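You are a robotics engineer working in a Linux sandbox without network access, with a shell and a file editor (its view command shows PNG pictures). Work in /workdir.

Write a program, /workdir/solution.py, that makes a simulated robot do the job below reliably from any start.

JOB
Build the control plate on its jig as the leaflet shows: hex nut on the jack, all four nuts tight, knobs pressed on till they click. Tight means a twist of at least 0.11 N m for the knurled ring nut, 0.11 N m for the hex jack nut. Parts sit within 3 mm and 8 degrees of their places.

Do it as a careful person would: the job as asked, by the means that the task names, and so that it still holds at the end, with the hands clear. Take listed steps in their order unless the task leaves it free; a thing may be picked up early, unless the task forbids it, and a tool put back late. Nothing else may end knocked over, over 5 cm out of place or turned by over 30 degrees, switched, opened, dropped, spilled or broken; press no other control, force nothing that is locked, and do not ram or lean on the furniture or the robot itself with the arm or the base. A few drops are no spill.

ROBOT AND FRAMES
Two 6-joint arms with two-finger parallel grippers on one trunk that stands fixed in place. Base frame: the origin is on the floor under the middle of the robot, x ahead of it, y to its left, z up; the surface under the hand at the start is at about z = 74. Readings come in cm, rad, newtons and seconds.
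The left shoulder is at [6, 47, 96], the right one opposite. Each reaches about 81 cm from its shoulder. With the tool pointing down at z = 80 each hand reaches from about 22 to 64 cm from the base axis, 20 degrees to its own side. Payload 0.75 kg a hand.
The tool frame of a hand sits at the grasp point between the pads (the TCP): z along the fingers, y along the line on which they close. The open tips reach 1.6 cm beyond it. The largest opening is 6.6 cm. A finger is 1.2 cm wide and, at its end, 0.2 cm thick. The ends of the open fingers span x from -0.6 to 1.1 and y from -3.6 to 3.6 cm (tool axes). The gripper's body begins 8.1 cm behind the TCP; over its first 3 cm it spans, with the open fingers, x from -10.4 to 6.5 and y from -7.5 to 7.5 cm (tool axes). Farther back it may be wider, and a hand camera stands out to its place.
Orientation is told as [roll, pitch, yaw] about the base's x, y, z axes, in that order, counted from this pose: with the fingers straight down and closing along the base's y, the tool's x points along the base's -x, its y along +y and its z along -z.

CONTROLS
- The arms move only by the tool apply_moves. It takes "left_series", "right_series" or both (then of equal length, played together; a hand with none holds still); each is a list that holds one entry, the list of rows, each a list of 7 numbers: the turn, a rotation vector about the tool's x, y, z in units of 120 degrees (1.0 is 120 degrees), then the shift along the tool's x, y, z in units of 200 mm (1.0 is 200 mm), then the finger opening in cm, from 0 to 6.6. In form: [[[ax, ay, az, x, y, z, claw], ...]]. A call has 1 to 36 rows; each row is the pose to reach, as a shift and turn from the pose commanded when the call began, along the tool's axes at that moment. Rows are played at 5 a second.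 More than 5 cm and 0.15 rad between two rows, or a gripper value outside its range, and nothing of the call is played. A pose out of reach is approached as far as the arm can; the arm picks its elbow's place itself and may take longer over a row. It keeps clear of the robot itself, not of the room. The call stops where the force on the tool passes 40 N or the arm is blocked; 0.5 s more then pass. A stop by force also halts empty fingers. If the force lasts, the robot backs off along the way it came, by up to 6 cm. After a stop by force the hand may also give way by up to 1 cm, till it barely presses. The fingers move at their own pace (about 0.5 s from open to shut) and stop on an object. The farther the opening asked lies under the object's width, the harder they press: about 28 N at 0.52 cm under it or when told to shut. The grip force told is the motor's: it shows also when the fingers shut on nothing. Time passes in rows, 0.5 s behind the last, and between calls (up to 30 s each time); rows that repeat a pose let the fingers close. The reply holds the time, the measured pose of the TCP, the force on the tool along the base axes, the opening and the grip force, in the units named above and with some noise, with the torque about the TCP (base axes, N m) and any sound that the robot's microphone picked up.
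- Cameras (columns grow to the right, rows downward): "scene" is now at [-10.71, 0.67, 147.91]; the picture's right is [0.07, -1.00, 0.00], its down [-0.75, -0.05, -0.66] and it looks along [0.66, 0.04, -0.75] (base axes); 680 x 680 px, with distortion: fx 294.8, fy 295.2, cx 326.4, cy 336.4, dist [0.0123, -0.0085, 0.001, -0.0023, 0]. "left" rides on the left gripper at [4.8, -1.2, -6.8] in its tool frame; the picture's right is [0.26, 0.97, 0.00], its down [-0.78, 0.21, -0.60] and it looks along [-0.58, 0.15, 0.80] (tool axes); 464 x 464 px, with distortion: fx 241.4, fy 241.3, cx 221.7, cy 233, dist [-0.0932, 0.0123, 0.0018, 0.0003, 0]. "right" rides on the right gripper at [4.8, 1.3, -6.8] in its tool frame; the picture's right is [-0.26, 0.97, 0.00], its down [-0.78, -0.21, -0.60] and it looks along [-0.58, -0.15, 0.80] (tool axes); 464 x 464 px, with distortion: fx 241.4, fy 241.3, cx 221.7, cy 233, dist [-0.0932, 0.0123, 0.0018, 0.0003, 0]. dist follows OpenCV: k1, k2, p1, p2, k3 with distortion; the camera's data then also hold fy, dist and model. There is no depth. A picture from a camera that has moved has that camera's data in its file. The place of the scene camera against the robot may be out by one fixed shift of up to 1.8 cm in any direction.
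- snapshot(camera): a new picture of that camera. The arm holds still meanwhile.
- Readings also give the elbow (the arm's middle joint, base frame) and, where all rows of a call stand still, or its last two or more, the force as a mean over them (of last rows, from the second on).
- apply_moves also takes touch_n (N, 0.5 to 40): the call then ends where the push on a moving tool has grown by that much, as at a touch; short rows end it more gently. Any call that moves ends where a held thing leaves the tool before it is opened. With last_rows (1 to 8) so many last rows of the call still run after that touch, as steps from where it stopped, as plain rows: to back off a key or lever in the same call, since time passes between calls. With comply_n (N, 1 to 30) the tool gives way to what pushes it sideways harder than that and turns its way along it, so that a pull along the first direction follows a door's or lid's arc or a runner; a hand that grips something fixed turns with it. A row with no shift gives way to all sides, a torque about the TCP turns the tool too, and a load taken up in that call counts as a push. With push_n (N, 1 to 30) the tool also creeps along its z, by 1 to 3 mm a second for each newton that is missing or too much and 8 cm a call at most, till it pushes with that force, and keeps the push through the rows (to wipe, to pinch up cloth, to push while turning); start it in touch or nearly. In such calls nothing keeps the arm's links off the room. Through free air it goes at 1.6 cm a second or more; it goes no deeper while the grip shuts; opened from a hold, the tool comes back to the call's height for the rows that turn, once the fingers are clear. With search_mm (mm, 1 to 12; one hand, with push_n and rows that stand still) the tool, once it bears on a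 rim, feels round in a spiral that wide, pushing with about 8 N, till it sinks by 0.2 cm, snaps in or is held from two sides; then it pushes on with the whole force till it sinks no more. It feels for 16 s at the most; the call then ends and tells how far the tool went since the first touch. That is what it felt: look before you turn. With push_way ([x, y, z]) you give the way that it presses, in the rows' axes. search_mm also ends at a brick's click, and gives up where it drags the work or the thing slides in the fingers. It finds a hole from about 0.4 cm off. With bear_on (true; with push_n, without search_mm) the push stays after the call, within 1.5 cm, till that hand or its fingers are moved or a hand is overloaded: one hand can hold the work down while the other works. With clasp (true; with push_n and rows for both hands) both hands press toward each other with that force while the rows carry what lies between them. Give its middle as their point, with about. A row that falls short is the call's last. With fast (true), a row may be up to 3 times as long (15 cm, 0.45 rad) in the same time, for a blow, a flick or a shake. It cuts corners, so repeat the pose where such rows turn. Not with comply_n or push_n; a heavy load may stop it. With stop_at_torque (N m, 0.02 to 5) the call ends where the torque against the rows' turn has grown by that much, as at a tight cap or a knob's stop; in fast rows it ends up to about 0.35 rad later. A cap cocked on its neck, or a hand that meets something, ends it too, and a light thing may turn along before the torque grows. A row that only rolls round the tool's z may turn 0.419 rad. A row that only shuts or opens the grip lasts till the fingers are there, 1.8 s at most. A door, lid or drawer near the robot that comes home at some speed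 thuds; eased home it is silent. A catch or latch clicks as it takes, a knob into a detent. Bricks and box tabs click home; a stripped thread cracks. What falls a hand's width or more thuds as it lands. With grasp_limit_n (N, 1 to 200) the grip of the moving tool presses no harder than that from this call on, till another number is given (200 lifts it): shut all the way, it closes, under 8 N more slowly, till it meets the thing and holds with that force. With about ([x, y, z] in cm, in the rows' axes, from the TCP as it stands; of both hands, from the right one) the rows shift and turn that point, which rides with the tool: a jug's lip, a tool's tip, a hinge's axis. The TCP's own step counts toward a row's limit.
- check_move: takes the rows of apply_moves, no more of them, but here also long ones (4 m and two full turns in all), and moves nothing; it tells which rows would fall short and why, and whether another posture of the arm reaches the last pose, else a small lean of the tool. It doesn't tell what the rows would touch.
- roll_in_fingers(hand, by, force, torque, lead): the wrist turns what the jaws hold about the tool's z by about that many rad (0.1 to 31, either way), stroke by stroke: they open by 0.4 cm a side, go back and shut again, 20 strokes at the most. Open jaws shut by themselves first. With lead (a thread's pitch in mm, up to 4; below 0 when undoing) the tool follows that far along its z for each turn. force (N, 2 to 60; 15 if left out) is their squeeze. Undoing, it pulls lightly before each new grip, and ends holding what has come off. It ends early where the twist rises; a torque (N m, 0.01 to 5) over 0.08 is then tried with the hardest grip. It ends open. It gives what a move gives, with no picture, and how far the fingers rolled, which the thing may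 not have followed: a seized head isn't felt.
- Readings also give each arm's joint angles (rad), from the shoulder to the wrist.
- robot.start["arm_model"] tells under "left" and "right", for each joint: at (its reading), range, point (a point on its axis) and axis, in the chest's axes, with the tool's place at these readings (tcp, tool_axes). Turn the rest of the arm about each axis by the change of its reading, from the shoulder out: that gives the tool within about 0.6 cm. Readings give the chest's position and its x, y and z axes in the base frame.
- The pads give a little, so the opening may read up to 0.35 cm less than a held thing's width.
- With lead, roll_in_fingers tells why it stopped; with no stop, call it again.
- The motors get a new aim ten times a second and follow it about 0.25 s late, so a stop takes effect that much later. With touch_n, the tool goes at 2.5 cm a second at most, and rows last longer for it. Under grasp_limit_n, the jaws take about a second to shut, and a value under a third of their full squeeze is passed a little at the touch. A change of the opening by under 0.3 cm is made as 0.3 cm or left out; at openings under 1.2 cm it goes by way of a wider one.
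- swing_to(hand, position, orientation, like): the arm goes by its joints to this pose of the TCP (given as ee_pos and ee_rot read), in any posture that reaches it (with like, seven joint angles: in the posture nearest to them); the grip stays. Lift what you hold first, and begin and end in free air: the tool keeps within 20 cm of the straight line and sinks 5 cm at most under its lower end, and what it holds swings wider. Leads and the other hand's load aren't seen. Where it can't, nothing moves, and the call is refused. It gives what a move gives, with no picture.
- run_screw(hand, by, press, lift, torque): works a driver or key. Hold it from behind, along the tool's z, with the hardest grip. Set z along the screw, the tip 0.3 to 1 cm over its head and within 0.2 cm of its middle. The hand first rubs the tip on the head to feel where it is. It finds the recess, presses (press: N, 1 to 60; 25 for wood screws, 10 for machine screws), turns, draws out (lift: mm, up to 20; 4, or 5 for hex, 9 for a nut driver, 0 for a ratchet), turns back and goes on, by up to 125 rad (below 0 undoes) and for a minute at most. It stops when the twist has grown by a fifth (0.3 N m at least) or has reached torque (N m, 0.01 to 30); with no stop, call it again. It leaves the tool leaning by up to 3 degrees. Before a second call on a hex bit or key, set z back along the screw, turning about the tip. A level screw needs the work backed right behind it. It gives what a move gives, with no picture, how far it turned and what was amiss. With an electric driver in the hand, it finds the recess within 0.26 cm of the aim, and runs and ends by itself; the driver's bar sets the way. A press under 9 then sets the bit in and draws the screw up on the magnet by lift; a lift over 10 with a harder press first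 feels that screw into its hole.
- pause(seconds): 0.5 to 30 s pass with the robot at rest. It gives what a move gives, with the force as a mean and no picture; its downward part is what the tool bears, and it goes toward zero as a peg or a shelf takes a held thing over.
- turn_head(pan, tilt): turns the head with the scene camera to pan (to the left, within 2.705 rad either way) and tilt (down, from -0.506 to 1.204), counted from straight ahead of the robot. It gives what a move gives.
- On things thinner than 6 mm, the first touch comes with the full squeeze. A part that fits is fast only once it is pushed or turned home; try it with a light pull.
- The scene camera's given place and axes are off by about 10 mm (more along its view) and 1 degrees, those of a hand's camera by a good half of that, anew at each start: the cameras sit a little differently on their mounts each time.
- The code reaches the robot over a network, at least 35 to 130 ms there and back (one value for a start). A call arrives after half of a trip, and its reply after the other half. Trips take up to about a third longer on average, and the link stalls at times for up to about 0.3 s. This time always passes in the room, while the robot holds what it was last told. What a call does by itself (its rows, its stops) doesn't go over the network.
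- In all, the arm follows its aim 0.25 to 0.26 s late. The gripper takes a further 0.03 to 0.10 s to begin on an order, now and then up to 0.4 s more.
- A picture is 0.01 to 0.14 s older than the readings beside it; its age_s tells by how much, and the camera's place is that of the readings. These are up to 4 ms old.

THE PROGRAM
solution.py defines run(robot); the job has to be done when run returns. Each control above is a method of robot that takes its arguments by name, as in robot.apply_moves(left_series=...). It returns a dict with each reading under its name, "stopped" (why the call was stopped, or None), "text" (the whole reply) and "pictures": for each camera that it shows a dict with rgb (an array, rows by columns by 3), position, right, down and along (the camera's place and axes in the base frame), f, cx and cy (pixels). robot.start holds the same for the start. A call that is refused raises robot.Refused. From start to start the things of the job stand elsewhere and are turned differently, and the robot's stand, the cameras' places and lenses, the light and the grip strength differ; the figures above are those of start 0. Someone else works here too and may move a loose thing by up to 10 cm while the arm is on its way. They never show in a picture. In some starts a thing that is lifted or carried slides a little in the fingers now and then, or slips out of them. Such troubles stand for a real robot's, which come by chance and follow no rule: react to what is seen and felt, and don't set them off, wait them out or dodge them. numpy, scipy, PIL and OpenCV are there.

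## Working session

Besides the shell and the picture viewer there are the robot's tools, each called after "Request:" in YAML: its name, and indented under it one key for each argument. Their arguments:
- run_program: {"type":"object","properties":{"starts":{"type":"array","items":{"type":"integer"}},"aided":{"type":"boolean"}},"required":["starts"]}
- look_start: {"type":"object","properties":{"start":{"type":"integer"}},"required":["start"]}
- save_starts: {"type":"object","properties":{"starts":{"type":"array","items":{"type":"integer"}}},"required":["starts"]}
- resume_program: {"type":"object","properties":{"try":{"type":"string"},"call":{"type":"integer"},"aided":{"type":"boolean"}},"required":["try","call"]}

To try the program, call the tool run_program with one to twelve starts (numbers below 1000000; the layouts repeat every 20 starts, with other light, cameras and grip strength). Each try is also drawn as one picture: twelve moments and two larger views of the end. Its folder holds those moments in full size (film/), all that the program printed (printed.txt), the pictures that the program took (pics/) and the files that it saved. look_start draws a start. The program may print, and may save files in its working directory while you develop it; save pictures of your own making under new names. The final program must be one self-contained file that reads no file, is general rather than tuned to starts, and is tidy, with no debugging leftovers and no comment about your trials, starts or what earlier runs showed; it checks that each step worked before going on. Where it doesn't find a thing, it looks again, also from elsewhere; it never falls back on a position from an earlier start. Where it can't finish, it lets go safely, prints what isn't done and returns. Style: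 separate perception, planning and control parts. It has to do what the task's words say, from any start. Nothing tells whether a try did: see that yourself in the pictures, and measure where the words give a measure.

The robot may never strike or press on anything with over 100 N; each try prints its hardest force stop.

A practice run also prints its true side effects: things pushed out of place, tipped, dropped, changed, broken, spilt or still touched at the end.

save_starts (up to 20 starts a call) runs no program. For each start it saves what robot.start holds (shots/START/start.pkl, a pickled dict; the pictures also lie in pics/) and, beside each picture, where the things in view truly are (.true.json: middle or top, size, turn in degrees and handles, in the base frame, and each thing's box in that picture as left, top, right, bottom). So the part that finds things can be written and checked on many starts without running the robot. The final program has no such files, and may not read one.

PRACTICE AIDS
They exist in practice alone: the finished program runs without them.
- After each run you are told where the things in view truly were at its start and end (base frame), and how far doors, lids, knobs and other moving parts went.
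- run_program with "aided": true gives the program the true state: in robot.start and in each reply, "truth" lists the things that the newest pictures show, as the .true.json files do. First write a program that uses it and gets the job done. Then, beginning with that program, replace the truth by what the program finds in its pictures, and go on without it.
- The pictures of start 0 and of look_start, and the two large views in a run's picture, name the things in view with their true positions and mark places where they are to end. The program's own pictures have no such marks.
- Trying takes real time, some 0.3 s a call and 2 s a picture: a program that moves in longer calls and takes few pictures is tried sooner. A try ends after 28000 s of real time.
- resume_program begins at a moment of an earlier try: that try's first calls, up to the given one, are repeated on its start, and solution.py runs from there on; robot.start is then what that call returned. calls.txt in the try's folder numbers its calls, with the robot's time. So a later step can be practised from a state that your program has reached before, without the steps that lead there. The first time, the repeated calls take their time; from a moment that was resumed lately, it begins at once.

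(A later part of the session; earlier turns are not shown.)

```bash
cd /workdir; cat src/3_view.py src/4_find.py
```

```text
# ============================================================ perception: fitting shapes to a picture

class View:
    """One picture with its camera."""

    def __init__(self, picture):
        self.rgb = picture["rgb"]
        self.focal = np.array([picture["f"], picture.get("fy", picture["f"])])
        self.centre = np.array([picture["cx"], picture["cy"]])
        self.lens = np.array(picture.get("dist", np.zeros(5)), float)
        axes = np.c_[picture["right"], picture["down"], picture["along"]]
        self.told = pose(picture["position"], Rotation.from_matrix(axes).as_matrix())
        self.T = self.told.copy()
        self.size = np.array(self.rgb.shape[1::-1])
        self.placed = False             # whether the station has confirmed the camera's pose
        self.screens = []               # (shape, pose) of what may stand in front of anything
        self.soft = cv2.GaussianBlur(self.rgb.astype(np.float32), (0, 0), 0.7)
        self.image = self.soft @ np.float32([[0.33, 1, 0], [0.34, -1, 0.8], [0.33, 0, -0.8]])
        light = self.image[..., 0]
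        self.light = cv2.GaussianBlur(light, (0, 0), 2) + 0.25 * np.percentile(light, 70)
        self.slopes = [cv2.Sobel(self.image, -1, *d) / 8 / self.light[..., None] for d in ((1, 0), (0, 1))]

    @property
    def eye(self):
        return self.T[:3, 3]

    def pixels(self, points):
        local = (points - self.eye) @ self.T[:3, :3]
        p = local[..., :2] / np.maximum(local[..., 2:], 0.1)
        r2 = np.minimum((p * p).sum(-1, keepdims=True), 6)
        k1, k2, p1, p2, k3 = self.lens
        bent = p * (1 + r2 * (k1 + r2 * (k2 + r2 * k3)))
        bent += 2 * p[..., :1] * p[..., 1:] * [p1, p2] + (r2 + 2 * p * p) * [p2, p1]
        return bent * self.focal + self.centre

    def rays(self, pixels):
        seen = (np.asarray(pixels, float) - self.centre) / self.focal
        p = cv2.undistortPointsIter(seen.reshape(-1, 1, 2), np.eye(3), self.lens, None, None, (3, 30, 1e-7))[:, 0]
        return unit(np.c_[p, np.ones(len(p))] @ self.T[:3, :3].T)

    def ground(self, pixels, z):
        rays = self.rays(pixels)
        return self.eye + rays * (z - self.eye[2]) / np.minimum(rays[:, 2:], -1e-3)

    def read(self, image, pixels):
        grid = pixels.reshape(len(pixels), -1, 2).astype(np.float32)
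        values = cv2.remap(image, grid, None, cv2.INTER_LINEAR, borderMode=cv2.BORDER_REPLICATE)
        return values.reshape(pixels.shape[:-1] + image.shape[2:])

    def sees(self, points, others=(), margin=0.06):
        """Which points lie in the picture with nothing in front of them."""
        pixels = self.pixels(points)
        free = ((pixels > 4) & (pixels < self.size - 5)).all(1)
        for group, slack in ((self.screens, margin), (others, -0.004)):
            for shape, T in group:
                if free.any():
                    back = inverse(T)
                    free[free] = ~shape.hides(carry(back, self.eye), carry(back, points[free]), slack)
        return free

    def visible(self, shape, T, others=()):
        index = shape.shows(carry(inverse(T), self.eye))
        return index[self.sees(carry(T, shape.points[index]), others)]

    def trace(self, shape, T, index):
        """Place, pixel, normal in the picture and weight of the given edge samples."""
        points = carry(T, shape.points[index])
        pixels = self.pixels(points)
        run = (self.pixels(points + 0.1 * shape.spans[index] @ T[:3, :3].T) - pixels) * 10
        return points, pixels, unit(run[:, ::-1] * [-1, 1]), np.minimum(norm(run, axis=1) / 2.5, 1)

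    def crispness(self, pixels, normals):
        """How clearly an edge runs across the normals at these pixels, from -1 to 1."""
        gx, gy = (self.read(slope, pixels) for slope in self.slopes)
        nx, ny = normals[..., :1], normals[..., 1:]
        across, along = norm(gx * nx + gy * ny, axis=-1), norm(gy * nx - gx * ny, axis=-1)
        return (across - along) / (across + along + 0.05)

    def nearest_edges(self, pixels, normals, reach):
        """Offset along each normal to the most likely edge, and the trust in it from 0 to 1."""
        span = max(2, np.ceil(2 * reach)) + 1
        t = np.arange(-span, span + 0.01, 0.5)
        line = pixels[:, None] + t[:, None] * normals[:, None]
        side = (normals[:, ::-1] * [-1, 1])[:, None]
        profile = sum(self.read(self.image, line + k * side) for k in (-1, 0, 1)) / 3
        slope = norm(profile[:, 2:] - profile[:, :-2], axis=2)
        before, here, after = slope[:, :-2], slope[:, 1:-1], slope[:, 2:]
        peak = (here > before) & (here >= after)
        offset = t[2:-2] + peak * 0.25 * (before - after) / np.minimum(before - 2 * here + after, -1e-6)
        contrast = (here / self.read(self.light, pixels)[:, None]) ** 2
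        trust = peak * contrast / (contrast + 0.04 ** 2) * np.exp(-0.5 * (offset / reach) ** 2)
        best = np.arange(len(pixels)), trust.argmax(1)
        return offset[best], trust[best]

    def leverage(self, points, normals, pivot):
        """Pixels moved along the normals for each unit of a twist about pivot."""
        here = self.pixels(points)
        rate = np.stack([((self.pixels(points + 1e-3 * e) - here) * normals).sum(1) for e in np.eye(3)], 1) * 1e3
        return np.c_[rate, np.cross(points - pivot, rate)]


class Fit:
    """A fitted pose T, the share of its outline found, how much outline that is, and what it tells."""

    def __init__(self, T, score=0.0, amount=0.0, information=np.zeros((6, 6))):
        self.T, self.score, self.amount, self.information = T, score, amount, information


FINE = (2, 1.5, 1, 0.8, 0.8)
WIDE = (5, 4, 3, 3) + FINE


def loose(sideways, height, tilt, yaw):
    """The covariance of a twist that is known this well."""
    return np.diag(np.square([sideways, sideways, height, tilt, tilt, yaw]))


def fit_shape(view, shape, expected, spread, pivot, others=(), reaches=FINE, start=None, keep=None):
    """Fit the edges of a shape; spread is the covariance of a twist of its expected pose about pivot."""
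    T = expected if start is None else start
    prior = np.linalg.inv(spread)
    step = untwist(T @ inverse(expected), pivot)
    for k, reach in enumerate(reaches):
        if k % 3 == 0:
            index = view.visible(shape, T, others)
            index = index if keep is None else index[keep[index]]
            if len(index) < 6:
                return Fit(T)
        points, pixels, normals, weight = view.trace(shape, T, index)
        offset, trust = view.nearest_edges(pixels, normals, reach)
        J = view.leverage(points, normals, pivot + step[:3])
        weighted = J.T * trust * weight / (0.5 + reach / 2) ** 2
        information = weighted @ J
        step = step + np.linalg.solve(information + prior, weighted @ offset - prior @ step)
        T = twist(step, pivot) @ expected
    return Fit(T, trust @ weight / weight.sum(), weight.sum(), information)


def best_shift(view, pixels, normals, weight, radius, step=1.5):
    """The shift in the picture that lays a traced outline best on edges, and how well."""
    thinned = np.diff(np.floor(np.r_[0, np.cumsum(weight)] * min(1, 250 / weight.sum()))) > 0
    if thinned.sum() < 5:
        return np.zeros(2), 0.0
    grid = np.arange(-np.ceil(radius / step), np.ceil(radius / step) + 1) * step
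    shifts = np.stack(np.meshgrid(grid, grid), -1).reshape(-1, 2)
    scores = view.crispness(pixels[thinned, None] + shifts, normals[thinned, None]).mean(0)
    return shifts[scores.argmax()], scores.max()


def swing_onto(view, shape, T, radius, rolls=(0,), others=()):
    """Swing a shape about the eye until its outline lies on edges."""
    index = view.visible(shape, T, others)
    if len(index) < 6:
        return T
    middle = carry(T, shape.points[index].mean(0))
    sight = unit(middle - view.eye)
    rolled = [twist(np.r_[0, 0, 0, sight * roll], view.eye) @ T for roll in rolls]
    tries = [best_shift(view, *view.trace(shape, R, index)[1:], radius) for R in rolled]
    best = int(np.argmax([score for _, score in tries]))
    ray = view.rays(view.pixels(middle) + tries[best][0])[0]
    return twist(np.r_[0, 0, 0, np.cross(sight, ray)], view.eye) @ rolled[best]



# ============================================================ perception: finding the station and the parts

def colour_cues(rgb):
    """Logarithms of brightness, redness and blueness."""
    r, g, b = np.moveaxis(np.log(rgb + 6), -1, 0)
    return np.stack([(r + g + b) / 3, r - g, b - g], -1)


def best_oblong(values, cell, half_size, yaws):
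    """Where on a grid an oblong holds the highest values against its rim: contrast, index and turn."""
    span = np.arange(-int(16 / cell), int(16 / cell) + 1) * cell
    grid, found = np.stack(np.broadcast_arrays(span[:, None], span, 0), -1), []
    for yaw in yaws:
        outside = (abs(grid @ turn(UP * yaw))[..., :2] - half_size).max(-1)
        inside, rim = outside < 0, (outside > 0.8) & (outside < 3)
        scores = cv2.filter2D(values, -1, (inside / inside.sum() - 2 * rim / rim.sum()).astype(np.float32))
        found.append((scores.max(), np.unravel_index(scores.argmax(), scores.shape), yaw))
    return max(found)


def find_station(view):
    """Rough pose of the work frame from a picture whose camera is given in the base frame, or None."""
    x, y = np.arange(15, 85, 0.25), np.arange(-55, 55, 0.25)
    points = np.stack(np.broadcast_arrays(x[:, None], y, BENCH_HEIGHT + 1.2), -1)
    pixels = view.pixels(points)
    light, red, blue = np.moveaxis(colour_cues(view.read(view.soft, pixels)), -1, 0)
    inside = ((pixels > 0) & (pixels < view.size)).all(-1)
    bench = inside & (red - blue > 0.3) & (light > np.percentile(light, 50))
    if bench.sum() < 2000:
        return None
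    darker, redder = np.median(light[bench]) - light, red - np.median(red[bench])
    walnut = (np.clip(redder / 0.15, 0, 1) * np.clip(darker / 0.3, 0, 1) * inside).astype(np.float32)
    contrast, index, yaw = best_oblong(walnut, 0.25, (3.5, 11.5), deg(np.arange(-40, 41, 4)))
    if contrast < 0.35:
        return None
    found = upright(points[index] - UP * 1.2, yaw)
    return fit_shape(view, STATION, found, loose(0.7, 0.01, 0.001, 0.05), found[:3, 3], reaches=(3, 3) + FINE).T


# The colour cues of each material against the bench: lit, shaded and, if it shines, glinting.
TONES = {"wood": ((0, 0, 0), (-0.4, 0.01, -0.02)),
         "walnut": ((-0.55, 0.22, 0.12), (-1.2, 0.26, 0.05)),
         "steel": ((0.15, -0.17, 0.31), (-0.25, -0.09, 0.17)),
         "cream": ((0.33, -0.14, 0.22), (-0.25, -0.04, 0.07)),
         "black": ((-0.9, -0.07, 0.16), (-1.3, 0.07, -0.05), (-0.55, -0.16, 0.3)),
         "orange": ((-0.37, 0.27, -0.05), (-0.9, 0.3, -0.15)),
         "brass": ((-0.18, 0.01, -0.25), (-0.5, 0.1, -0.45), (0.15, -0.07, -0.18), (0.35, -0.17, 0.03))}
TONE_NAMES = list(TONES)
CUE_SCALE = np.float32([0.3, 0.06, 0.08])


def paint(view, shape, T):
    """The corner pixel of a patch round a shape, and the index of the tone at each of its pixels, else -1."""
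    pixels = view.pixels(carry(T, shape.corners))
    corner = np.clip(pixels.min(0) - 1, -40, view.size).astype(int)
    size = np.clip(pixels.max(0) + 2, corner + 1, view.size + 40).astype(int) - corner
    patch = np.full(size[::-1], -1, np.int8)
    eye = carry(inverse(T), view.eye)
    for solid in sorted(shape.solids, key=lambda s: -norm(s.middle - eye)):
        mask = fill(patch.shape, view.pixels(carry(T, solid.corners)) - corner)
        if len(shape.solids) == 1 and solid.rims:
            rims = [fill(patch.shape, view.pixels(carry(T, rim)) - corner) for rim, _ in solid.rims]
            mask &= np.sum(rims, axis=0) < 2
        patch[mask] = TONE_NAMES.index(solid.tone)
    return corner, patch


class Colours:
    """How badly each tone fits each pixel of a view, and how odd the pixel is where only known things stand."""

    def __init__(self, view, bodies):
        self.view, cues = view, colour_cues(view.soft)
        self.size = cues.shape[:2]
        self.clear = ~self.covered(view.screens, 9)
        bench = self.clear & (cues[..., 1] - cues[..., 2] > 0.3) & (cues[..., 0] > np.percentile(cues[..., 0], 45))
        middle = np.median(cues[bench], axis=0) if bench.any() else cues.mean((0, 1))
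        local = middle.astype(np.float32)
        for reach in ((0.7, 0.16, 0.1), (0.5, 0.06, 0.06)):
            weight = (self.clear & (abs(cues - local) < reach).all(-1)).astype(np.float32)[..., None]
            small = cv2.resize(np.dstack([cues * weight, weight]), None, fx=0.125, fy=0.125, interpolation=cv2.INTER_AREA)
            small = cv2.GaussianBlur(small, (0, 0), 2.5)
            local = cv2.resize(np.float32((small[..., :3] + 0.01 * middle) / (small[..., 3:] + 0.01)), self.size[::-1])
        cues = (cues - local) / CUE_SCALE
        self.misfit = np.array([np.log1p(np.min([((cues - np.float32(t) / CUE_SCALE) ** 2).sum(-1) for t in tones], 0))
                                for tones in TONES.values()])
        self.clear[[0, -1]] = self.clear[:, [0, -1]] = False
        self.misfit *= self.clear
        self.odd = self.misfit[0].copy()
        self.expect(bodies)

    def covered(self, bodies, width, tone=None):
        mask = np.zeros(self.size, np.uint8)
        for shape, T in bodies:
            for solid in shape.solids:
                corners = carry(T, solid.corners)
                if tone in (None, solid.tone):
                    along = np.vstack([corners, carry(T, solid.points[::4])])
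                    along = along[(along - self.view.eye) @ self.view.T[:3, 2] > 1]
                    if len(along) > 2:
                        mask |= fill(self.size, self.view.pixels(along))
        return cv2.dilate(mask, np.ones((width, width), np.uint8)) > 0

    def expect(self, bodies):
        """Count the colours of these bodies as nothing odd."""
        for tone in {solid.tone for shape, _ in bodies for solid in shape.solids} - {"wood"}:
            mask = self.covered(bodies, 5, tone)
            self.odd[mask] = np.minimum(self.odd[mask], np.maximum(self.misfit[TONE_NAMES.index(tone)][mask] - 0.7, 0))

    def spots(self, centre, reach, z):
        """Pixels of odd blobs of a small part's size round a place, the oddest first."""
        span = np.arange(-reach - 2, reach + 2, 0.2)
        points = np.stack(np.broadcast_arrays(centre[0] + span[:, None], centre[1] + span, z), -1)
        pixels = self.view.pixels(points)
        odd = self.view.read(np.minimum(self.odd, 3), pixels)
        blob = cv2.GaussianBlur(odd, (0, 0), 2.5) - cv2.GaussianBlur(odd, (0, 0), 7)
        peaks = (blob == cv2.dilate(blob, np.ones((9, 9), np.uint8))) & (blob > 0.3)
        peaks &= ((pixels > 8) & (pixels < self.view.size - 8)).all(-1) & (norm(points - self.view.eye, axis=-1) < 46)
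        peaks &= (norm(points[..., :2] - centre[:2], axis=-1) < reach) & on_bench(points)
        peaks &= cv2.GaussianBlur(odd, (0, 0), 10) < 1.35
        return pixels[peaks][np.argsort(-blob[peaks])][:24]

    def match(self, shape, T, radius):
        """The pose at the same height that explains most oddness: oddness explained, share explained, pose."""
        corner, patch = paint(self.view, shape, T)
        pivot = carry(T, shape.middle)
        scale = self.view.focal[0] / norm(pivot - self.view.eye)
        rim = int(0.35 * scale + 1.5)
        patch = np.pad(patch, rim, constant_values=-1)
        near = cv2.dilate((patch >= 0).astype(np.uint8), np.ones((2 * rim + 1,) * 2, np.uint8)) > 0
        stride = max(1, int(0.17 * scale + 0.5))
        rows, columns = np.array(np.nonzero(near[::stride, ::stride])) * stride
        tones, rows, columns = patch[rows, columns], rows + corner[1] - rim, columns + corner[0] - rim
        if (tones >= 0).sum() < 6:
            return 0.0, 0.0, T
        grid = np.arange(-int(radius * scale / stride), int(radius * scale / stride) + 1) * stride
        shifts = np.stack(np.meshgrid(grid, grid), -1).reshape(-1, 2)
        index = np.clip(rows + shifts[:, 1:], 0, self.size[0] - 1) * self.size[1] \
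            + np.clip(columns + shifts[:, :1], 0, self.size[1] - 1)
        inside = index[:, tones >= 0]
        gain = (self.odd.take(inside) - self.misfit.take(inside + tones[tones >= 0].astype(int) * self.odd.size)).sum(1)
        best = gain.argmax()
        odd = self.odd.take(index[best]).sum() + 0.2 * len(tones)
        moved = self.view.ground((self.view.pixels(pivot) + shifts[best])[None], pivot[2])[0]
        return gain[best] * (stride / scale) ** 2, gain[best] / odd, shifted(T, moved - pivot)

    def vouch(self, part, others):
        """Where a part would change the colour: the share of that area that has its colour, and the area."""
        corner, patch = paint(self.view, *part.body)
        scale = self.view.focal[0] / norm(part.middle - self.view.eye)
        stride = max(1, int(np.sqrt((patch >= 0).sum() / 500)))
        pixels = np.argwhere(patch[::stride, ::stride] >= 0)[:, ::-1] * stride + corner
        pixels = pixels[((pixels >= 0) & (pixels < self.view.size)).all(1)]
        pixels = pixels[self.clear[pixels[:, 1], pixels[:, 0]]]
        if not len(pixels):
            return 0.0, 0.0
        ends = self.view.eye + 80 * self.view.rays(pixels)
        with_it, without = (first_tones(self.view.eye, ends, bodies) for bodies in (others + [part.body], others))
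        columns, rows = pixels.T
        votes = (self.misfit[with_it, rows, columns] < self.misfit[without, rows, columns])[with_it != without]
        return votes.sum() / max(1, len(votes)), len(votes) * (stride / scale) ** 2


def first_tones(eye, ends, bodies):
    """The index of the tone that is met first on each way from the eye to an end."""
    nearest, tones = np.full(len(ends), np.inf), np.zeros(len(ends), int)
    for shape, T in bodies:
        back = inverse(T)
        for solid, entry in zip(shape.solids, shape.entries(carry(back, eye), carry(back, ends))):
            tones[entry < nearest] = TONE_NAMES.index(solid.tone)
            nearest = np.minimum(nearest, entry)
    return tones


def on_bench(points):
    return (points[..., 0] > BENCH[0]) & (points[..., 0] < BENCH[1])


class Supports:
    """The level tops on which a loose part may rest."""

    def __init__(self, bodies):
        self.relief = Relief(bodies)
        heights, counts = np.unique(self.relief.grid.round(2), return_counts=True)
        self.levels = [float(z) for z in heights[counts * Relief.CELL ** 2 > 12]]

    def bears(self, point, z):
        return (abs(self.relief.at(point + level(circle(0.7, sides=8), 0)) - z) < 0.03).sum() >= 3

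    def admits(self, shape, T):
        """Whether a shape has room in this pose."""
        points = carry(T, shape.middle + (np.vstack([shape.corners, shape.middle]) - shape.middle) * [0.65, 0.65, 1])
        return (points[:, 2] > self.relief.at(points) - 0.3).all()


def best_rests(colours, supports, pixel, kind, toppled):
    """The matches of the ways in which a part of a kind may rest at a pixel."""
    view, shape, matches = colours.view, kind.shape, []
    for rest in [np.eye(4)] + kind.falls * toppled:
        period = kind.period if rest[2, 2] > 0.99 else 2 * np.pi
        middle = carry(rest, shape.middle)
        for z in supports.levels:
            point = view.ground(pixel[None], z + middle[2])[0]
            if not supports.bears(point, z):
                continue
            tries = [colours.match(shape, upright(point, yaw) @ pose(-middle) @ rest, 1.1)
                     for yaw in np.arange(0, period or 0.1, deg(45))]
            tries.sort(key=lambda match: -match[0])
            for best in tries[:2]:
                if period and best[1] > 0 and best[0] > 0.7 * tries[0][0]:
                    pivot = carry(best[2], shape.middle)
                    best = max([best] + [colours.match(shape, twist(np.r_[0, 0, 0, UP * yaw], pivot) @ best[2], 0.35)
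                                         for yaw in deg([-15, 15])], key=lambda match: match[0])
                if supports.admits(shape, best[2]):
                    matches.append(best)
            if kind is JACK and len(tries) > 2:
                matches.append(colours.match(shape, tries[0][2] @ upright((0, 0, 0), np.pi / 2), 0.35))
    if kind in RINGS:
        point = view.ground(pixel[None], PEG_TOP)[0]
        peg = min(PEGS, key=lambda p: norm(p - point))
        if norm(peg - point) < 2.5:
            for rest, period in ((np.eye(4), kind.period), (LEANING, 2 * np.pi)):
                poses = [upright(peg, yaw) @ rest for yaw in np.arange(0, period or 0.1, deg(15))]
                poses = [T for T in poses if norm(view.ground(pixel[None], T[2, 3])[0] - T[:3, 3]) < 1.2]
                matches += sorted((colours.match(shape, T, 0.2) for T in poses), key=lambda match: -match[0])[:1]
    return matches


def refit(view, part, spread, others=(), reaches=WIDE, swing=0.0, shift=0):
    """A part fitted to the edges in a view, sought up to shift pixels away and turned by up to swing."""
    shape = part.kind.shape
    start = swing_onto(view, shape, part.T, shift, others=others) if shift else None
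    fit = fit_shape(view, shape, part.T, spread, part.middle, others, reaches, start)
    index = view.visible(shape, fit.T, others) if swing and part.kind.period else ()
    if len(index) > 6:
        def crispness(T):
            _, pixels, normals, weight = view.trace(shape, T, index)
            return view.crispness(pixels, normals) @ weight

        yaw = max(np.arange(-swing, swing + 0.01, 0.03), key=lambda yaw: crispness(fit.T @ upright((0, 0, 0), yaw)))
        if abs(yaw) > 0.025:
            start = fit.T @ upright((0, 0, 0), yaw)
            turned = part.T @ upright((0, 0, 0), yaw_of(inverse(part.T) @ start))
            fit = max(fit, fit_shape(view, shape, turned, spread, part.middle, others, start=start), key=lambda f: f.score)
    return Part(part.kind, fit.T, fit.score, norm(fit.T[:3, 3] - view.eye))


def settled(relief, T):
    """The pose in which the plate rests on a relief when it is lowered from a pose."""
    x, y = np.linspace(-1.7, 1.7, 18), np.linspace(-8.6, 8.6, 60)
    points = carry(T, np.stack(np.broadcast_arrays(x[:, None], y, 0), -1).reshape(-1, 3))[:, :2]
    planes = ConvexHull(np.vstack([level(points, relief.at(points)), level(points, -1)])).equations
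    planes = planes[planes[:, 2] > 0.3]
    heights = -(planes[:, :2] @ T[:2, 3] + planes[:, 3]) / planes[:, 2]
    return pose([*T[:2, 3], heights.min()], turn(np.cross(UP, planes[heights.argmin(), :3])) @ turn(UP * yaw_of(T)))


def find_plate(view, centre, reach, bodies):
    """The plate, in a list, if a view shows it loose round a place."""
    colours, relief, parts = Colours(view, bodies), Relief(bodies), []
    steel = np.clip(colours.odd - colours.misfit[TONE_NAMES.index("steel")], 0, 1)
    span = np.arange(-reach - 10, reach + 10, 0.3)
    for z in (0.4, 1.9, 4):
        points = np.stack(np.broadcast_arrays(centre[0] + span[:, None], centre[1] + span, z), -1)
        values = view.read(steel, view.pixels(points)) * on_bench(points + 2 * X_AXIS)
        contrast, index, yaw = best_oblong(values, 0.3, (1.7, 9.0), deg(np.arange(-90, 90, 4)))
        if contrast > 0.25:
            part = Part(PLATE, upright(points[index], yaw))
            for _ in range(2):
                rest = settled(relief, part.T)
                rest[:3, 3] = view.ground(view.pixels(part.T[:3, 3])[None], rest[2, 3])[0]
                part = refit(view, Part(PLATE, rest), loose(0.4, 0.1, 0.03, 0.04), bodies, (6, 5) + WIDE, shift=10)
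            note('plate', z, contrast, part.score, part.T[:3, 3], np.degrees(turn_vector(part.T[:3, :3])), settled(relief, part.T)[2, 3])
            parts.append(part)
    parts = [part for part in parts if part.score > 0.66 and on_bench(part.middle)]
    return sorted(parts, key=lambda part: -part.score)[:1]


def find_parts(view, kinds, centre, reach, bodies, toppled=False):
    """The loose parts of some kinds that a view shows round a place, beside the known bodies."""
    colours, supports, parts = Colours(view, bodies), Supports(bodies), []
    for pixel in colours.spots(centre, reach, 1.0):
        x, y = np.rint(pixel).astype(int)
        half = int(view.focal[0] / norm(view.ground(pixel[None], 1.0) - view.eye)) + 1
        if colours.odd[max(y - half, 0):y + half, max(x - half, 0):x + half].mean() < 0.35:
            continue
        matches = [(gain, Part(kind, T)) for kind in kinds
                   for gain, share, T in best_rests(colours, supports, pixel, kind, toppled) if share > 0.1]
        matches.sort(key=lambda match: -match[0])
        fits = []
        for gain, part in matches[:4]:
            if gain >= 0.6 * matches[0][0]:
                tilt = 0.002 if tilt_of(part.T) < 0.01 else 0.08
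                others = bodies + [other.body for other in parts]
                part = refit(view, part, loose(0.25, 0.01 + tilt, tilt, 0.2), others, (3, 2) + FINE, 0.42)
                gain, share, _ = colours.match(*part.body, 0)
                if gain > 0 and (part.T[2, 3] > 0.8 or supports.admits(*part.body)):
                    fits.append((gain * part.score ** 2, share, part))
        if fits:
            _, share, part = max(fits, key=lambda fit: fit[0])
            in_view = view.sees(carry(part.T, part.kind.shape.corners[::2]), margin=0.1).mean()
            least = 0.47 if part.kind is not KNOB else KNOB.outline if share > 0.37 else 0.53
            if part.score > least and (share + part.score) * in_view > 0.6:
                parts.append(part)
                colours.expect([part.body])
    return parts
```

```bash
cd /workdir; cat src/5_arm.py src/6_see.py
```

```text
# ============================================================ control: one arm

FLANGE = np.array([[0, 0, 1.0], [0, 1, 0], [-1, 0, 0]])
FINGERS_DOWN = np.diag([-1.0, 1, -1])
JOINT_AXES = (UP, Y_AXIS, Y_AXIS, X_AXIS, Y_AXIS, X_AXIS)
FULL_OPEN = 6.6
SOFTNESS = np.array([0, 1, 0.9, 2.5, 2.3, 0])
CREEP = 0.04                                # how far a hand that has come down sinks on in one call
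LEARNING = (0.4, 0.6, 0.3, 0.3, 0.3, 0.3)
SURE_PLAY = (0.7, 0.9, 0.7, 0.7, 0.7, 0.7)


class Linkage:
    """The arm's kinematics. Joints: waist, shoulder, elbow bend, forearm roll, wrist pitch, wrist roll."""

    def __init__(self, model, chest):
        points = np.array(model["point"], float)
        self.shoulder = points[1] + chest
        self.upper, self.fore = norm(points[3] - points[1]), norm(points[5] - points[3])
        self.hand = norm(model["tcp"] - points[5])
        self.reach = np.sqrt(self.upper ** 2 + self.fore ** 2 + 2 * self.upper * self.fore * np.cos(0.39))
        rise = np.arcsin((points[3, 2] - points[1, 2]) / self.upper)
        if (points[3] - points[1])[:2] @ (points[5] - points[1])[:2] < 0:
            rise = np.pi - rise
        self.lowest = model["range"][1][1] - model["at"][1] - rise
        self.roll_limit = model["range"][6][1]

    def chain(self, q):
        """Tool pose, and the axis and a point of each joint."""
        R, at, axes, points = np.eye(3), self.shoulder, [], []
        for axis, angle, length in zip(JOINT_AXES, q, (0, self.upper, self.fore, 0, 0, self.hand)):
            axes.append(R @ axis)
            points.append(at)
            R = R @ turn(axis * angle)
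            at = at + R[:, 0] * length
        return pose(at, R @ FLANGE), np.array(axes), np.array(points)

    def tool(self, q):
        return self.chain(q)[0]

    def joints(self, T):
        """Joint angles for a tool pose or a stack of them; beyond reach the elbow is straight."""
        wrist = T[..., :3, 3] - self.hand * T[..., :3, 2] - self.shoulder
        waist = np.arctan2(wrist[..., 1], wrist[..., 0])
        cosine = ((wrist * wrist).sum(-1) - self.upper ** 2 - self.fore ** 2) / (2 * self.upper * self.fore)
        bend = np.arccos(np.clip(cosine, -1, 1))
        shoulder = (-np.arctan2(wrist[..., 2], norm(wrist[..., :2], axis=-1))
                    - np.arctan2(self.fore * np.sin(bend), self.upper + self.fore * np.cos(bend)))
        forearm = Rotation.from_euler("ZY", np.c_[waist.ravel(), (shoulder + bend).ravel()]).as_matrix()
        M = forearm.reshape(waist.shape + (3, 3)).swapaxes(-1, -2) @ T[..., :3, :3] @ FLANGE.T
        return np.stack([waist, shoulder, bend, np.arctan2(M[..., 1, 0], -M[..., 2, 0]),
                         np.arccos(np.clip(M[..., 0, 0], -1, 1)), np.arctan2(M[..., 0, 1], M[..., 0, 2])], -1)

    def slack(self, q):
        """The smallest angle left to a limit or a singular posture."""
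        _, shoulder, bend, forearm, pitch, roll = np.moveaxis(q, -1, 0)
        return np.min([self.lowest - 0.04 - shoulder, (bend - 0.36) / 2, 2.7 - bend, 1.5 - abs(forearm),
                       pitch - 0.3, 2.1 - pitch, self.roll_limit - 0.12 - abs(roll)], axis=0)


class Calibration:
    """Kalman filter for where the arm truly is: its base, its joints' zeros and its camera's mount."""

    SIGHTING = np.diag(np.square([0.02] * 3 + [0.0008] * 3))

    def __init__(self, linkage, base, mount):
        self.linkage, self.base, self.mount = linkage, base, mount.copy()
        self.zeros = np.zeros(6)
        self.spread = np.diag(np.square([2.0, 2.0, 0.7, 0.006, 0.006, 0.05]
                                        + [0.02, 0.012, 0.012, 0.045, 0.04, 0.055] + [0.45] * 3 + [0.008] * 3))

    def tool(self, q):
        return self.base @ self.linkage.tool(q + self.zeros)

    def joints(self, T):
        return self.linkage.joints(inverse(self.base) @ T) - self.zeros

    def rates(self, q, pivot):
        """The twist of the camera about pivot for each unit of each unknown."""
        tool, axes, points = self.linkage.chain(q + self.zeros)
        axes, points, camera = axes @ self.base[:3, :3].T, carry(self.base, points), self.base @ tool @ self.mount
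        frame = (self.base @ tool)[:3, :3].T

        def spins(directions, through):
            return np.c_[np.cross(directions, pivot - through), directions]

        def slides(directions):
            return np.c_[directions, np.zeros((3, 3))]

        return np.vstack([slides(np.eye(3)), spins(np.eye(3), np.zeros(3)), spins(axes, points),
                          slides(frame), spins(frame, camera[:3, 3])]).T

    def doubt(self, q, pivot):
        J = self.rates(q, pivot)
        return J @ self.spread @ J.T + self.SIGHTING

    def absorb(self, J, error, noise):
        gain = self.spread @ J.T @ np.linalg.inv(J @ self.spread @ J.T + noise)
        step = gain @ error
        self.spread = self.spread - gain @ J @ self.spread
        self.spread = (self.spread + self.spread.T) / 2
        self.base = twist(step[:6], np.zeros(3)) @ self.base
        self.zeros = self.zeros + step[6:12]
        self.mount = twist(step[12:], self.mount[:3, 3]) @ self.mount

    def learn_camera(self, q, camera, information, pivot):
        """Take in a measured camera pose."""
        self.spread[:3, :3] += np.eye(3) * 0.012 ** 2
        noise = np.linalg.inv(information + 1e-3 * np.eye(6)) + self.SIGHTING
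        error = untwist(camera @ inverse(self.tool(q) @ self.mount), pivot)
        self.absorb(self.rates(q, pivot), error, noise)

    def learn_mount(self, mount, information):
        """Take in a measured pose of the camera in the tool frame."""
        noise = np.linalg.inv(information + 1e-3 * np.eye(6)) + self.SIGHTING / 2
        self.absorb(np.eye(18)[12:], untwist(mount @ inverse(self.mount), self.mount[:3, 3]), noise)


class Arm:
    """Moves one arm in the work frame, making up for the friction of its joints."""

    def __init__(self, robot, side):
        self.robot, self.side = robot, side
        self.linkage = Linkage(robot.start["arm_model"][side], np.array(robot.start["chest position"]))
        self.clicks = 0                 # how many have been heard
        self.take(robot.start)
        self.told_mount = inverse(self.linkage.tool(self.q)) @ View(robot.start["pictures"][side]).told
        self.cal = Calibration(self.linkage, np.eye(4), self.told_mount)
        self.order = self.q.copy()      # the joint angles last commanded
        self.in_step = False            # whether that order is known exactly
        self.claw, self.squeeze = FULL_OPEN, 200
        # How far each joint stays off its order after it has moved up (row 0) or down (row 1).
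        self.lag = np.array([[-2, 4, -4, -3, -3, -5], [2, 45, 9, 3, 6, 5]]) * 1e-3
        self.play_used = np.full(6, 0.5)    # 1 where a joint is about to move up, 0 where down

    def take(self, reply):
        R = Rotation.from_euler("xyz", reply[self.side + "_ee_rot"]).as_matrix() @ FINGERS_DOWN
        self.q = self.linkage.joints(pose(reply[self.side + "_ee_pos"], R))
        self.opening = reply[self.side + "_width"]
        self.force = np.array(reply[self.side + "_force"])
        self.moment = np.array(reply[self.side + "_moment"])
        self.reply = reply
        self.clicks += "snap" in reply["text"] or "click" in reply["text"]
        TEXT(self.side, reply)

    @property
    def tool(self):
        return self.cal.tool(self.q)

    def slack(self, T):
        return self.linkage.slack(self.cal.joints(T))

    @property
    def tip(self):
        return carry(self.tool, TIP)

    @property
    def shoulder(self):
        return carry(self.cal.base, self.linkage.shoulder)

    def wrist(self, T):
        return T[:3, 3] - self.linkage.hand * T[:3, 2]

    def beyond_reach(self, T):
        """The level way by which the wrist lies too far out for a tool pose, zero if it does not."""
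        out = self.wrist(T) - self.shoulder
        return unit(out * [1, 1, 0]) * max(0, norm(out[:2]) - np.sqrt(self.linkage.reach ** 2 - out[2] ** 2))

    def call(self, control, **arguments):
        try:
            return getattr(self.robot, control)(**arguments)
        except self.robot.Refused as refusal:
            raise Trouble(f"a move was refused: {refusal}") from None

    def snapshot(self):
        view = View(self.robot.snapshot(camera=self.side)["pictures"][self.side])
        view.q, view.opening = self.q, self.opening
        self.locate(view)
        return view

    def locate(self, view):
        """Set a view's camera and fingers from the calibration."""
        view.tool = self.cal.tool(view.q)
        view.T = view.tool @ self.cal.mount
        view.screens = fingers_at(view.tool, view.opening)

    def play(self, orders, claw=None, **options):
        """Command a list of joint angles, one for each row."""
        self.claw = self.claw if claw is None else float(np.clip(claw, 0, FULL_OPEN))
        poses, last = [], self.order
        for order in orders:
            step = untwist(inverse(self.linkage.tool(last)) @ self.linkage.tool(order), np.zeros(3))
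            swing = max(norm(step[3:]), abs(order - last).max())
            parts = int(max(norm(step[:3]) / 4.2, swing / (0.4 if options.get("fast") else 0.135))) + 1
            poses += [last + (order - last) * (k + 1) / parts for k in range(parts)]
            last = order
        while poses:
            back, rows = inverse(self.linkage.tool(self.order)), []
            for order in poses[:36]:
                step = untwist(back @ self.linkage.tool(order), np.zeros(3))
                if rows and norm(step[3:]) > 2.6:
                    break
                rows.append([*map(float, step[3:] / deg(120)), *map(float, step[:3] / 20), self.claw])
            reply = self.call("apply_moves", **{self.side + "_series": [rows]}, **options)
            band = np.maximum(self.lag[1] - self.lag[0], 2e-3) * SURE_PLAY
            for order in poses[:len(rows)]:
                self.play_used, self.order = np.clip(self.play_used + (order - self.order) / band, 0, 1), order
            poses = poses[len(rows):]
            self.take(reply)
            if reply["stopped"]:
                self.order, self.play_used, self.in_step = self.q - self.lag.mean(0), np.full(6, 0.5), False
                return reply["stopped"]
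        return None

    def swing(self, q):
        """Go to joint angles by an absolute order, so that the commanded pose is known exactly."""
        T = self.linkage.tool(q)
        angles = Rotation.from_matrix(T[:3, :3] @ FINGERS_DOWN).as_euler("xyz")
        reply = self.call("swing_to", hand=self.side, position=T[:3, 3].tolist(), orientation=angles.tolist())
        self.take(reply)
        self.in_step = not reply["stopped"]
        self.order, self.play_used = q.copy() if self.in_step else self.q - self.lag.mean(0), np.full(6, 0.5)
        self.check(reply["stopped"])

    def path(self, goals, pace, fast=False, q=None):
        """Joint angles along straight lines of the tool through the goals."""
        route, q = [], self.q if q is None else q
        for goal in goals:
            start, end = self.cal.tool(q), self.cal.joints(goal)
            if self.linkage.slack(end) < -0.05:
                raise Trouble("out of reach")
            count = int(max(norm(goal[:3, 3] - start[:3, 3]) / pace, norm(goal[:3, 2] - start[:3, 2]) / 0.08,
                            abs(end[5] - q[5]) / (0.35 if fast else 0.125))) + 1
            for share in np.arange(1, count + 1) / count:
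                axis = unit(start[:3, 2] + share * (goal[:3, 2] - start[:3, 2]))
                side = unit(np.cross(axis, X_AXIS))
                joints = self.cal.joints(pose(start[:3, 3] + share * (goal[:3, 3] - start[:3, 3]),
                                              np.c_[np.cross(side, axis), side, axis]))
                joints[5] = q[5] + share * (end[5] - q[5])
                route.append(joints)
            q = end
        return route

    def orders(self, route):
        """The orders for a route, each joint ahead by its lag, and the way that each joint moves last."""
        at, order, heading, orders = self.q, self.order, np.zeros(6), []
        for q in route:
            moves = abs(q - at) > 6e-4
            heading = np.where(moves, np.sign(q - at), heading)
            order = np.where(moves, q - np.where(heading > 0, *self.lag), order)
            at = np.where(moves, q, at)
            orders.append(order)
        return orders, heading

    def follow(self, route, claw=None, free=True, **options):
        """Run through joint angles; in free air, learn the joints' lags."""
        start, (orders, heading) = self.q, self.orders(route)
        stopped = self.play(orders + orders[-1:], claw, **options)
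        if free and self.in_step:
            for j in np.flatnonzero(heading):
                row, gone = int(heading[j] < 0), (self.q[j] - start[j]) * heading[j]
                lag = self.q[j] - self.order[j]
                if abs(gone) > 2e-3 or (self.lag[row, j] - lag) * heading[j] > 0:
                    self.lag[row, j] += np.clip(LEARNING[j] * (lag - self.lag[row, j]), -0.005, 0.005)
        return stopped

    def move(self, *goals, claw=None, pace=2.5, **options):
        """Go through tool poses in free air."""
        self.check(self.follow(self.path(goals, pace, options.get("fast")), claw, **options))

    def steps(self, shift, point=TIP):
        """Joint steps for a small shift of a point of the tool, by the shoulder and the light wrist joints."""
        tool, axes, points = self.linkage.chain(self.q + self.cal.zeros)
        rates = np.cross(axes, carry(tool, point) - points) @ self.cal.base[:3, :3].T
        ease = np.array([0.1, 1, 0.1, 1, 1, 0])
        return ease * (np.linalg.pinv(rates.T * ease) @ shift)

    def taken_up(self, step):
        """The order at which the joints are just about to follow a step."""
        band = (self.lag[1] - self.lag[0]) * SURE_PLAY
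        ahead = np.minimum(band * (1 - self.play_used), np.maximum(self.q - self.order - self.lag[0] + 1.5e-3, 0))
        return self.order + np.where(step > 4e-4, ahead, 0) - np.where(step < -4e-4, band * self.play_used, 0)

    def nudge(self, shift, point=TIP):
        """Shift the tool a little from where it is."""
        step, count = self.steps(shift, point), int(norm(shift) / 0.2) + 1
        if shift[2] < 0.1:
            step[1] = max(step[1], 0)
        order = self.taken_up(step)
        self.check(self.play([order + step * min(1, (k + 1) / count) for k in range(count + 1)]))

    def glide(self, goal, point=TIP, sideways=0.08, over=0.07, under=0.14):
        """Come down until a point of the tool is where the goal puts it; tells what is left."""
        for left in range(8, -1, -1):
            miss = carry(goal, point) - carry(self.tool, point)
            drop = -miss[2]
            aligned = norm(miss[:2]) < sideways * (1 + 0.2 * max(0, 5 - left))
            too_low = drop < -under and left > 2
            if left == 0 or aligned and drop < over and not too_low:
                note('glide', 8 - left, miss)
                return miss
            if too_low:
                self.move(shifted(self.tool, UP * (1.2 - drop)), shifted(goal, UP * 0.5), pace=0.5)
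            else:
                share = 1.0 if drop < 0.3 and (aligned or left < 4) else 0.6
                self.nudge(np.r_[miss[:2], -max(drop * share - CREEP, 0)], point)

    def sink(self, goal, point=TIP, firmness=0.45, pace=0.25):
        """Come down to a goal until the tool bears lightly on something; tells how high over the goal it is."""
        def miss():
            return carry(goal, point) - carry(self.tool, point)

        owed = 0.0
        for _ in range(14):
            left = -miss()[2]
            if left < 0.08 or owed > firmness:
                break
            step = min(left, pace + 0.15 * (owed < 0.05 and left > 0.6))
            self.nudge(np.r_[miss()[:2], -step], point)
            owed = max(0, owed + step - left - miss()[2])
        note('sink', _, owed, miss(), self.force)
        return -miss()[2]

    def relax(self, claw=None):
        """Stop pressing on whatever the tool touches."""
        self.check(self.play([self.q - self.lag.mean(0)] * 2, claw))
        self.play_used[:] = 0.5

    def bearing(self, depth):
        """The joint steps that press straight down, as hard as a spring sunk by depth."""
        tool, axes, points = self.linkage.chain(self.q + self.cal.zeros)
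        levers = -np.cross(axes, carry(tool, TIP) - points)[:, 2]
        step = levers * SOFTNESS
        return step * depth / (step @ levers)

    def wiggle(self, radius, depth, spin=0.0, turns=3):
        """Bear down while the wrist leads the tool round a widening spiral."""
        down = self.bearing(depth)
        order, share = self.taken_up(down * [0, 1, 0, 0, 0, 0]) + down, np.arange(1, 11 * turns + 1) / (11 * turns)
        size, phase = (0.08 + radius * share) / 21.5, 2 * np.pi * turns * share
        orders = np.tile(order, (len(share), 1))
        orders[:, 3:] += np.c_[size * np.sin(phase), size * np.cos(phase), spin * np.sin(phase * 5 / 3)]
        self.check(self.play([*orders, order, order]))

    def circling(self, pivot, arc, pace, sway):
        """A route that turns the tool round an upright axis while shoulder and elbow rest.

        The wrist sways sideways by up to sway, to keep the fingers level where the tool has to lean."""
        start, route = self.tool, []
        out = unit((pivot - self.shoulder) * [1, 1, 0])
        side, behind = np.cross(UP, out), pivot - self.wrist(start)
        for angle in np.linspace(0, arc, int(abs(arc) / pace) + 2)[1:]:
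            T, q = twist(np.r_[0, 0, 0, UP * angle], pivot) @ start, self.q.copy()
            if sway:
                offset = np.clip((behind @ out) * (T[:3, 1] @ out) / max(T[:3, 1] @ side, 0.01), -sway, sway)
                q[0] += (offset + behind @ side) / ((pivot - behind - self.shoulder) @ out)
            wrist = self.wrist(self.cal.tool(q))
            R = turn(np.cross(unit(pivot - self.wrist(T)), unit(pivot - wrist))) @ T[:3, :3]
            route.append(self.cal.joints(pose(wrist + self.linkage.hand * R[:, 2], R)))
        return route

    def clamp(self, depth):
        """Shut the fingers, then bear down."""
        down = self.bearing(depth)
        self.play([self.order, self.taken_up(down * [0, 1, 0, 0, 0, 0]) + down], 0)

    @staticmethod
    def check(stopped):
        if stopped:
            raise Trouble("the arm was stopped")

    def grip(self, opening, squeeze=None):
        """Move the fingers alone."""
        options = {}
        if squeeze is not None and squeeze != self.squeeze:
            self.squeeze = options["grasp_limit_n"] = squeeze
        self.play([self.order], opening, **options)


# ============================================================ perception: the arms' true places, and what lies where

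def sight_fingers(arm, view):
    """Refine the camera's mount from the outline of the fingers."""
    cal = arm.cal
    ends = Shape([Solid(carry(T, shape.solids[0].corners), step=0.12)
                  for shape, T in fingers_at(np.eye(4), view.opening)])
    view.T, view.screens = cal.mount.copy(), []
    front = np.vstack([np.einsum("nkj,nj->nk", s.normals, view.eye - s.points) > 0 for s in ends.solids])
    keep = (front[:, 0] != front[:, 1]) & (ends.points[:, 2] > -1.8)
    spread = cal.spread[12:, 12:] + cal.SIGHTING
    starts = [np.eye(4)]
    if spread[:3, :3].trace() > 0.2 ** 2:
        sight, index = unit(TIP - view.eye), np.flatnonzero(keep)
        starts = []
        for depth in (-0.9, -0.45, 0, 0.45, 0.9):
            T = pose(sight * depth)
            shift, _ = best_shift(view, *view.trace(ends, T, index)[1:], 40)
            tip = carry(T, TIP)
            starts.append(shifted(T, view.eye + view.rays(view.pixels(tip) + shift)[0] * norm(tip - view.eye) - tip))
    fit = max((fit_shape(view, ends, np.eye(4), spread, view.eye, reaches=WIDE, start=T, keep=keep) for T in starts),
              key=lambda f: f.score)
    if fit.score > 0.6:
        cal.learn_mount(inverse(fit.T) @ view.T, fit.information / 4)
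    arm.locate(view)


def sight_station(arm, view, others=()):
    """Refine the calibration from the jig and the peg board, if the view shows them."""
    cal = arm.cal
    index = view.visible(STATION, np.eye(4), others)
    if len(index) < 60:
        return
    pivot = STATION.points[index].mean(0)
    doubt = cal.doubt(view.q, pivot)
    points, _, normals, _ = view.trace(STATION, np.eye(4), index)
    J = view.leverage(points, normals, pivot)
    blur = np.sqrt(np.percentile(((J @ doubt) * J).sum(1), 80))
    start = None
    if blur > 1.5:
        sight = unit(pivot - view.eye)
        roll = 2.5 * np.sqrt(sight @ doubt[3:, 3:] @ sight)
        rolls = np.linspace(-roll, roll, 2 * int(roll / 0.03) + 1) if roll > 0.03 else (0,)
        start = swing_onto(view, STATION, np.eye(4), min(3 * blur, 50), rolls, others)
    reaches = (6, 5, 4) + WIDE if blur > 3 else WIDE if blur > 0.7 else FINE
    fit = fit_shape(view, STATION, np.eye(4), doubt * 2, pivot, others, reaches, start)
    if fit.score > 0.55 and fit.amount > 40:
        # Undo the pull of the prior, so that the filter does not count it twice.
        step = untwist(fit.T, pivot)
        information = fit.information / 4
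        step += np.linalg.solve(fit.information + 1e-3 * np.eye(6), np.linalg.solve(doubt * 2, step))
        cal.learn_camera(view.q, inverse(twist(step, pivot)) @ view.T, information, pivot)
        arm.locate(view)
        view.placed = True
    note('station', arm.side, blur, fit.score, fit.amount, untwist(fit.T, pivot))


def sight_held(view, kind, grip, others):
    """The pose in the tool frame of a part that is held, where it was or where it has slid to, and its score."""
    frame = np.kron(np.eye(2), view.tool[:3, :3])

    def fit(spread, slide=np.zeros(6)):
        part = Part(kind, view.tool @ twist(slide, TIP) @ grip)
        return refit(view, part, frame @ np.diag(np.square(spread)) @ frame.T, others)

    slid = (0.3, 0.05, 0.2, 0.03, 0.15, 0.08)
    best = fit((0.06, 0.04, 0.03, 0.015, 0.02, 0.03))
    rivals = [fit(slid)]
    down = -view.tool[2, :3]
    rivals += [fit(slid, np.r_[down * drop, 0, 0, 0]) for drop in np.arange(0.35, kind.slide, 0.35)]
    if max(part.score for part in [best] + rivals) < 0.55:
        rivals += [fit(slid, np.r_[down * drop + X_AXIS * x, 0, pitch, 0]) for drop in np.arange(0, kind.slide, 0.7)
                   for x in (-0.6, -0.3, 0, 0.3, 0.6) for pitch in (-0.4, 0, 0.4)]
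    rival = max(rivals, key=lambda part: part.score)
    note('held', kind.name, best.score, rival.score, untwist(inverse(grip) @ inverse(view.tool) @ rival.T, np.zeros(3)))
    best = rival if rival.score > best.score + 0.04 else best
    SHOW(view, [best], 'held')
    return inverse(view.tool) @ best.T, best.score


SEATED, ASKEW, MISSING, HIDDEN = "seated", "askew", "missing", "hidden"
MOST_YAW = deg(6.5)


def sight_step(colours, step, expected, others, closely):
    """What a view tells of a step's part on the jig, and the part as it is seen."""
    view, kind = colours.view, step.kind
    share, area = colours.vouch(expected, others)
    if area < 0.3:
        return HIDDEN, expected
    if not closely:
        return SEATED if share > 0.35 else MISSING, expected
    lifts = (0, step.release + 0.15 - step.rest) if kind in (PLATE, WASHER) else (0,)
    spread = loose(0.06, 0.08, 0.03, 0.12) if kind in (POT, JACK) else loose(0.08, 0.15, 0.05, 0.08)
    swing = {POT: 0.3, JACK: 0.15, HEX_NUT: 0.54}.get(kind, 0)
    part = max((refit(view, Part(kind, shifted(expected.T, UP * lift)), spread, others, swing=swing) for lift in lifts),
               key=lambda part: part.score)
    share, (x, y, z) = max(share, colours.vouch(part, others)[0]), part.T[:3, 3] - step.pose(step.rest)[:3, 3]
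    yaw = abs(wrap(yaw_of(part.T), np.pi)) * (kind in (POT, JACK, PLATE))
    right = np.hypot(x, y) < 0.25 and z < step.slack and tilt_of(part.T) < step.tilt and yaw < MOST_YAW
    verdict = MISSING if share < 0.45 else SEATED if right and part.score > kind.outline else ASKEW
    note('sight', kind.name, step.y, verdict, share, area, part.score, part.T[:3, 3], np.degrees(tilt_of(part.T)), np.degrees(yaw))
    SHOW(view, [part], 'sight')
    return verdict, part


class Bench:
    """What is known to lie where."""

    def __init__(self):
        self.loose, self.built = [], {}     # parts on the bench; parts on the jig by their steps

    def all(self, kind):
        return [part for part in self.loose if part.kind is kind]

    def bodies(self, *without):
        return [part.body for part in [*self.built.values(), *self.loose] if part not in without]

    def take_in(self, view, kinds, centre, reach, toppled=False):
        """Bring the loose parts of some kinds up to date from a view round a place."""
        sought = [part for part in self.loose if part.kind in kinds]
        known = FIXTURES + self.bodies(*sought)
        found = find_plate(view, centre, reach, known) if PLATE in kinds else find_parts(view, kinds, centre, reach, known, toppled)
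        for old in sought:
            distance = norm(old.middle - view.eye)
            rivals = [new for new in found if norm(new.middle - old.middle) < 1.4 or new.kind is PLATE]
            if rivals and old.distance and distance > 1.4 * old.distance:
                found = [new for new in found if new not in rivals]
            elif rivals or distance < 24 and norm((old.middle - centre)[:2]) < reach / 2:
                self.loose.remove(old)
        self.loose += found
        note('found', centre, [(p.kind.name, p.T[:3, 3].round(1).tolist(), round(np.degrees(yaw_of(p.T))), round(np.degrees(tilt_of(p.T))), round(float(p.score), 2)) for p in found])
        SHOW(view, found, 'found', False)
```

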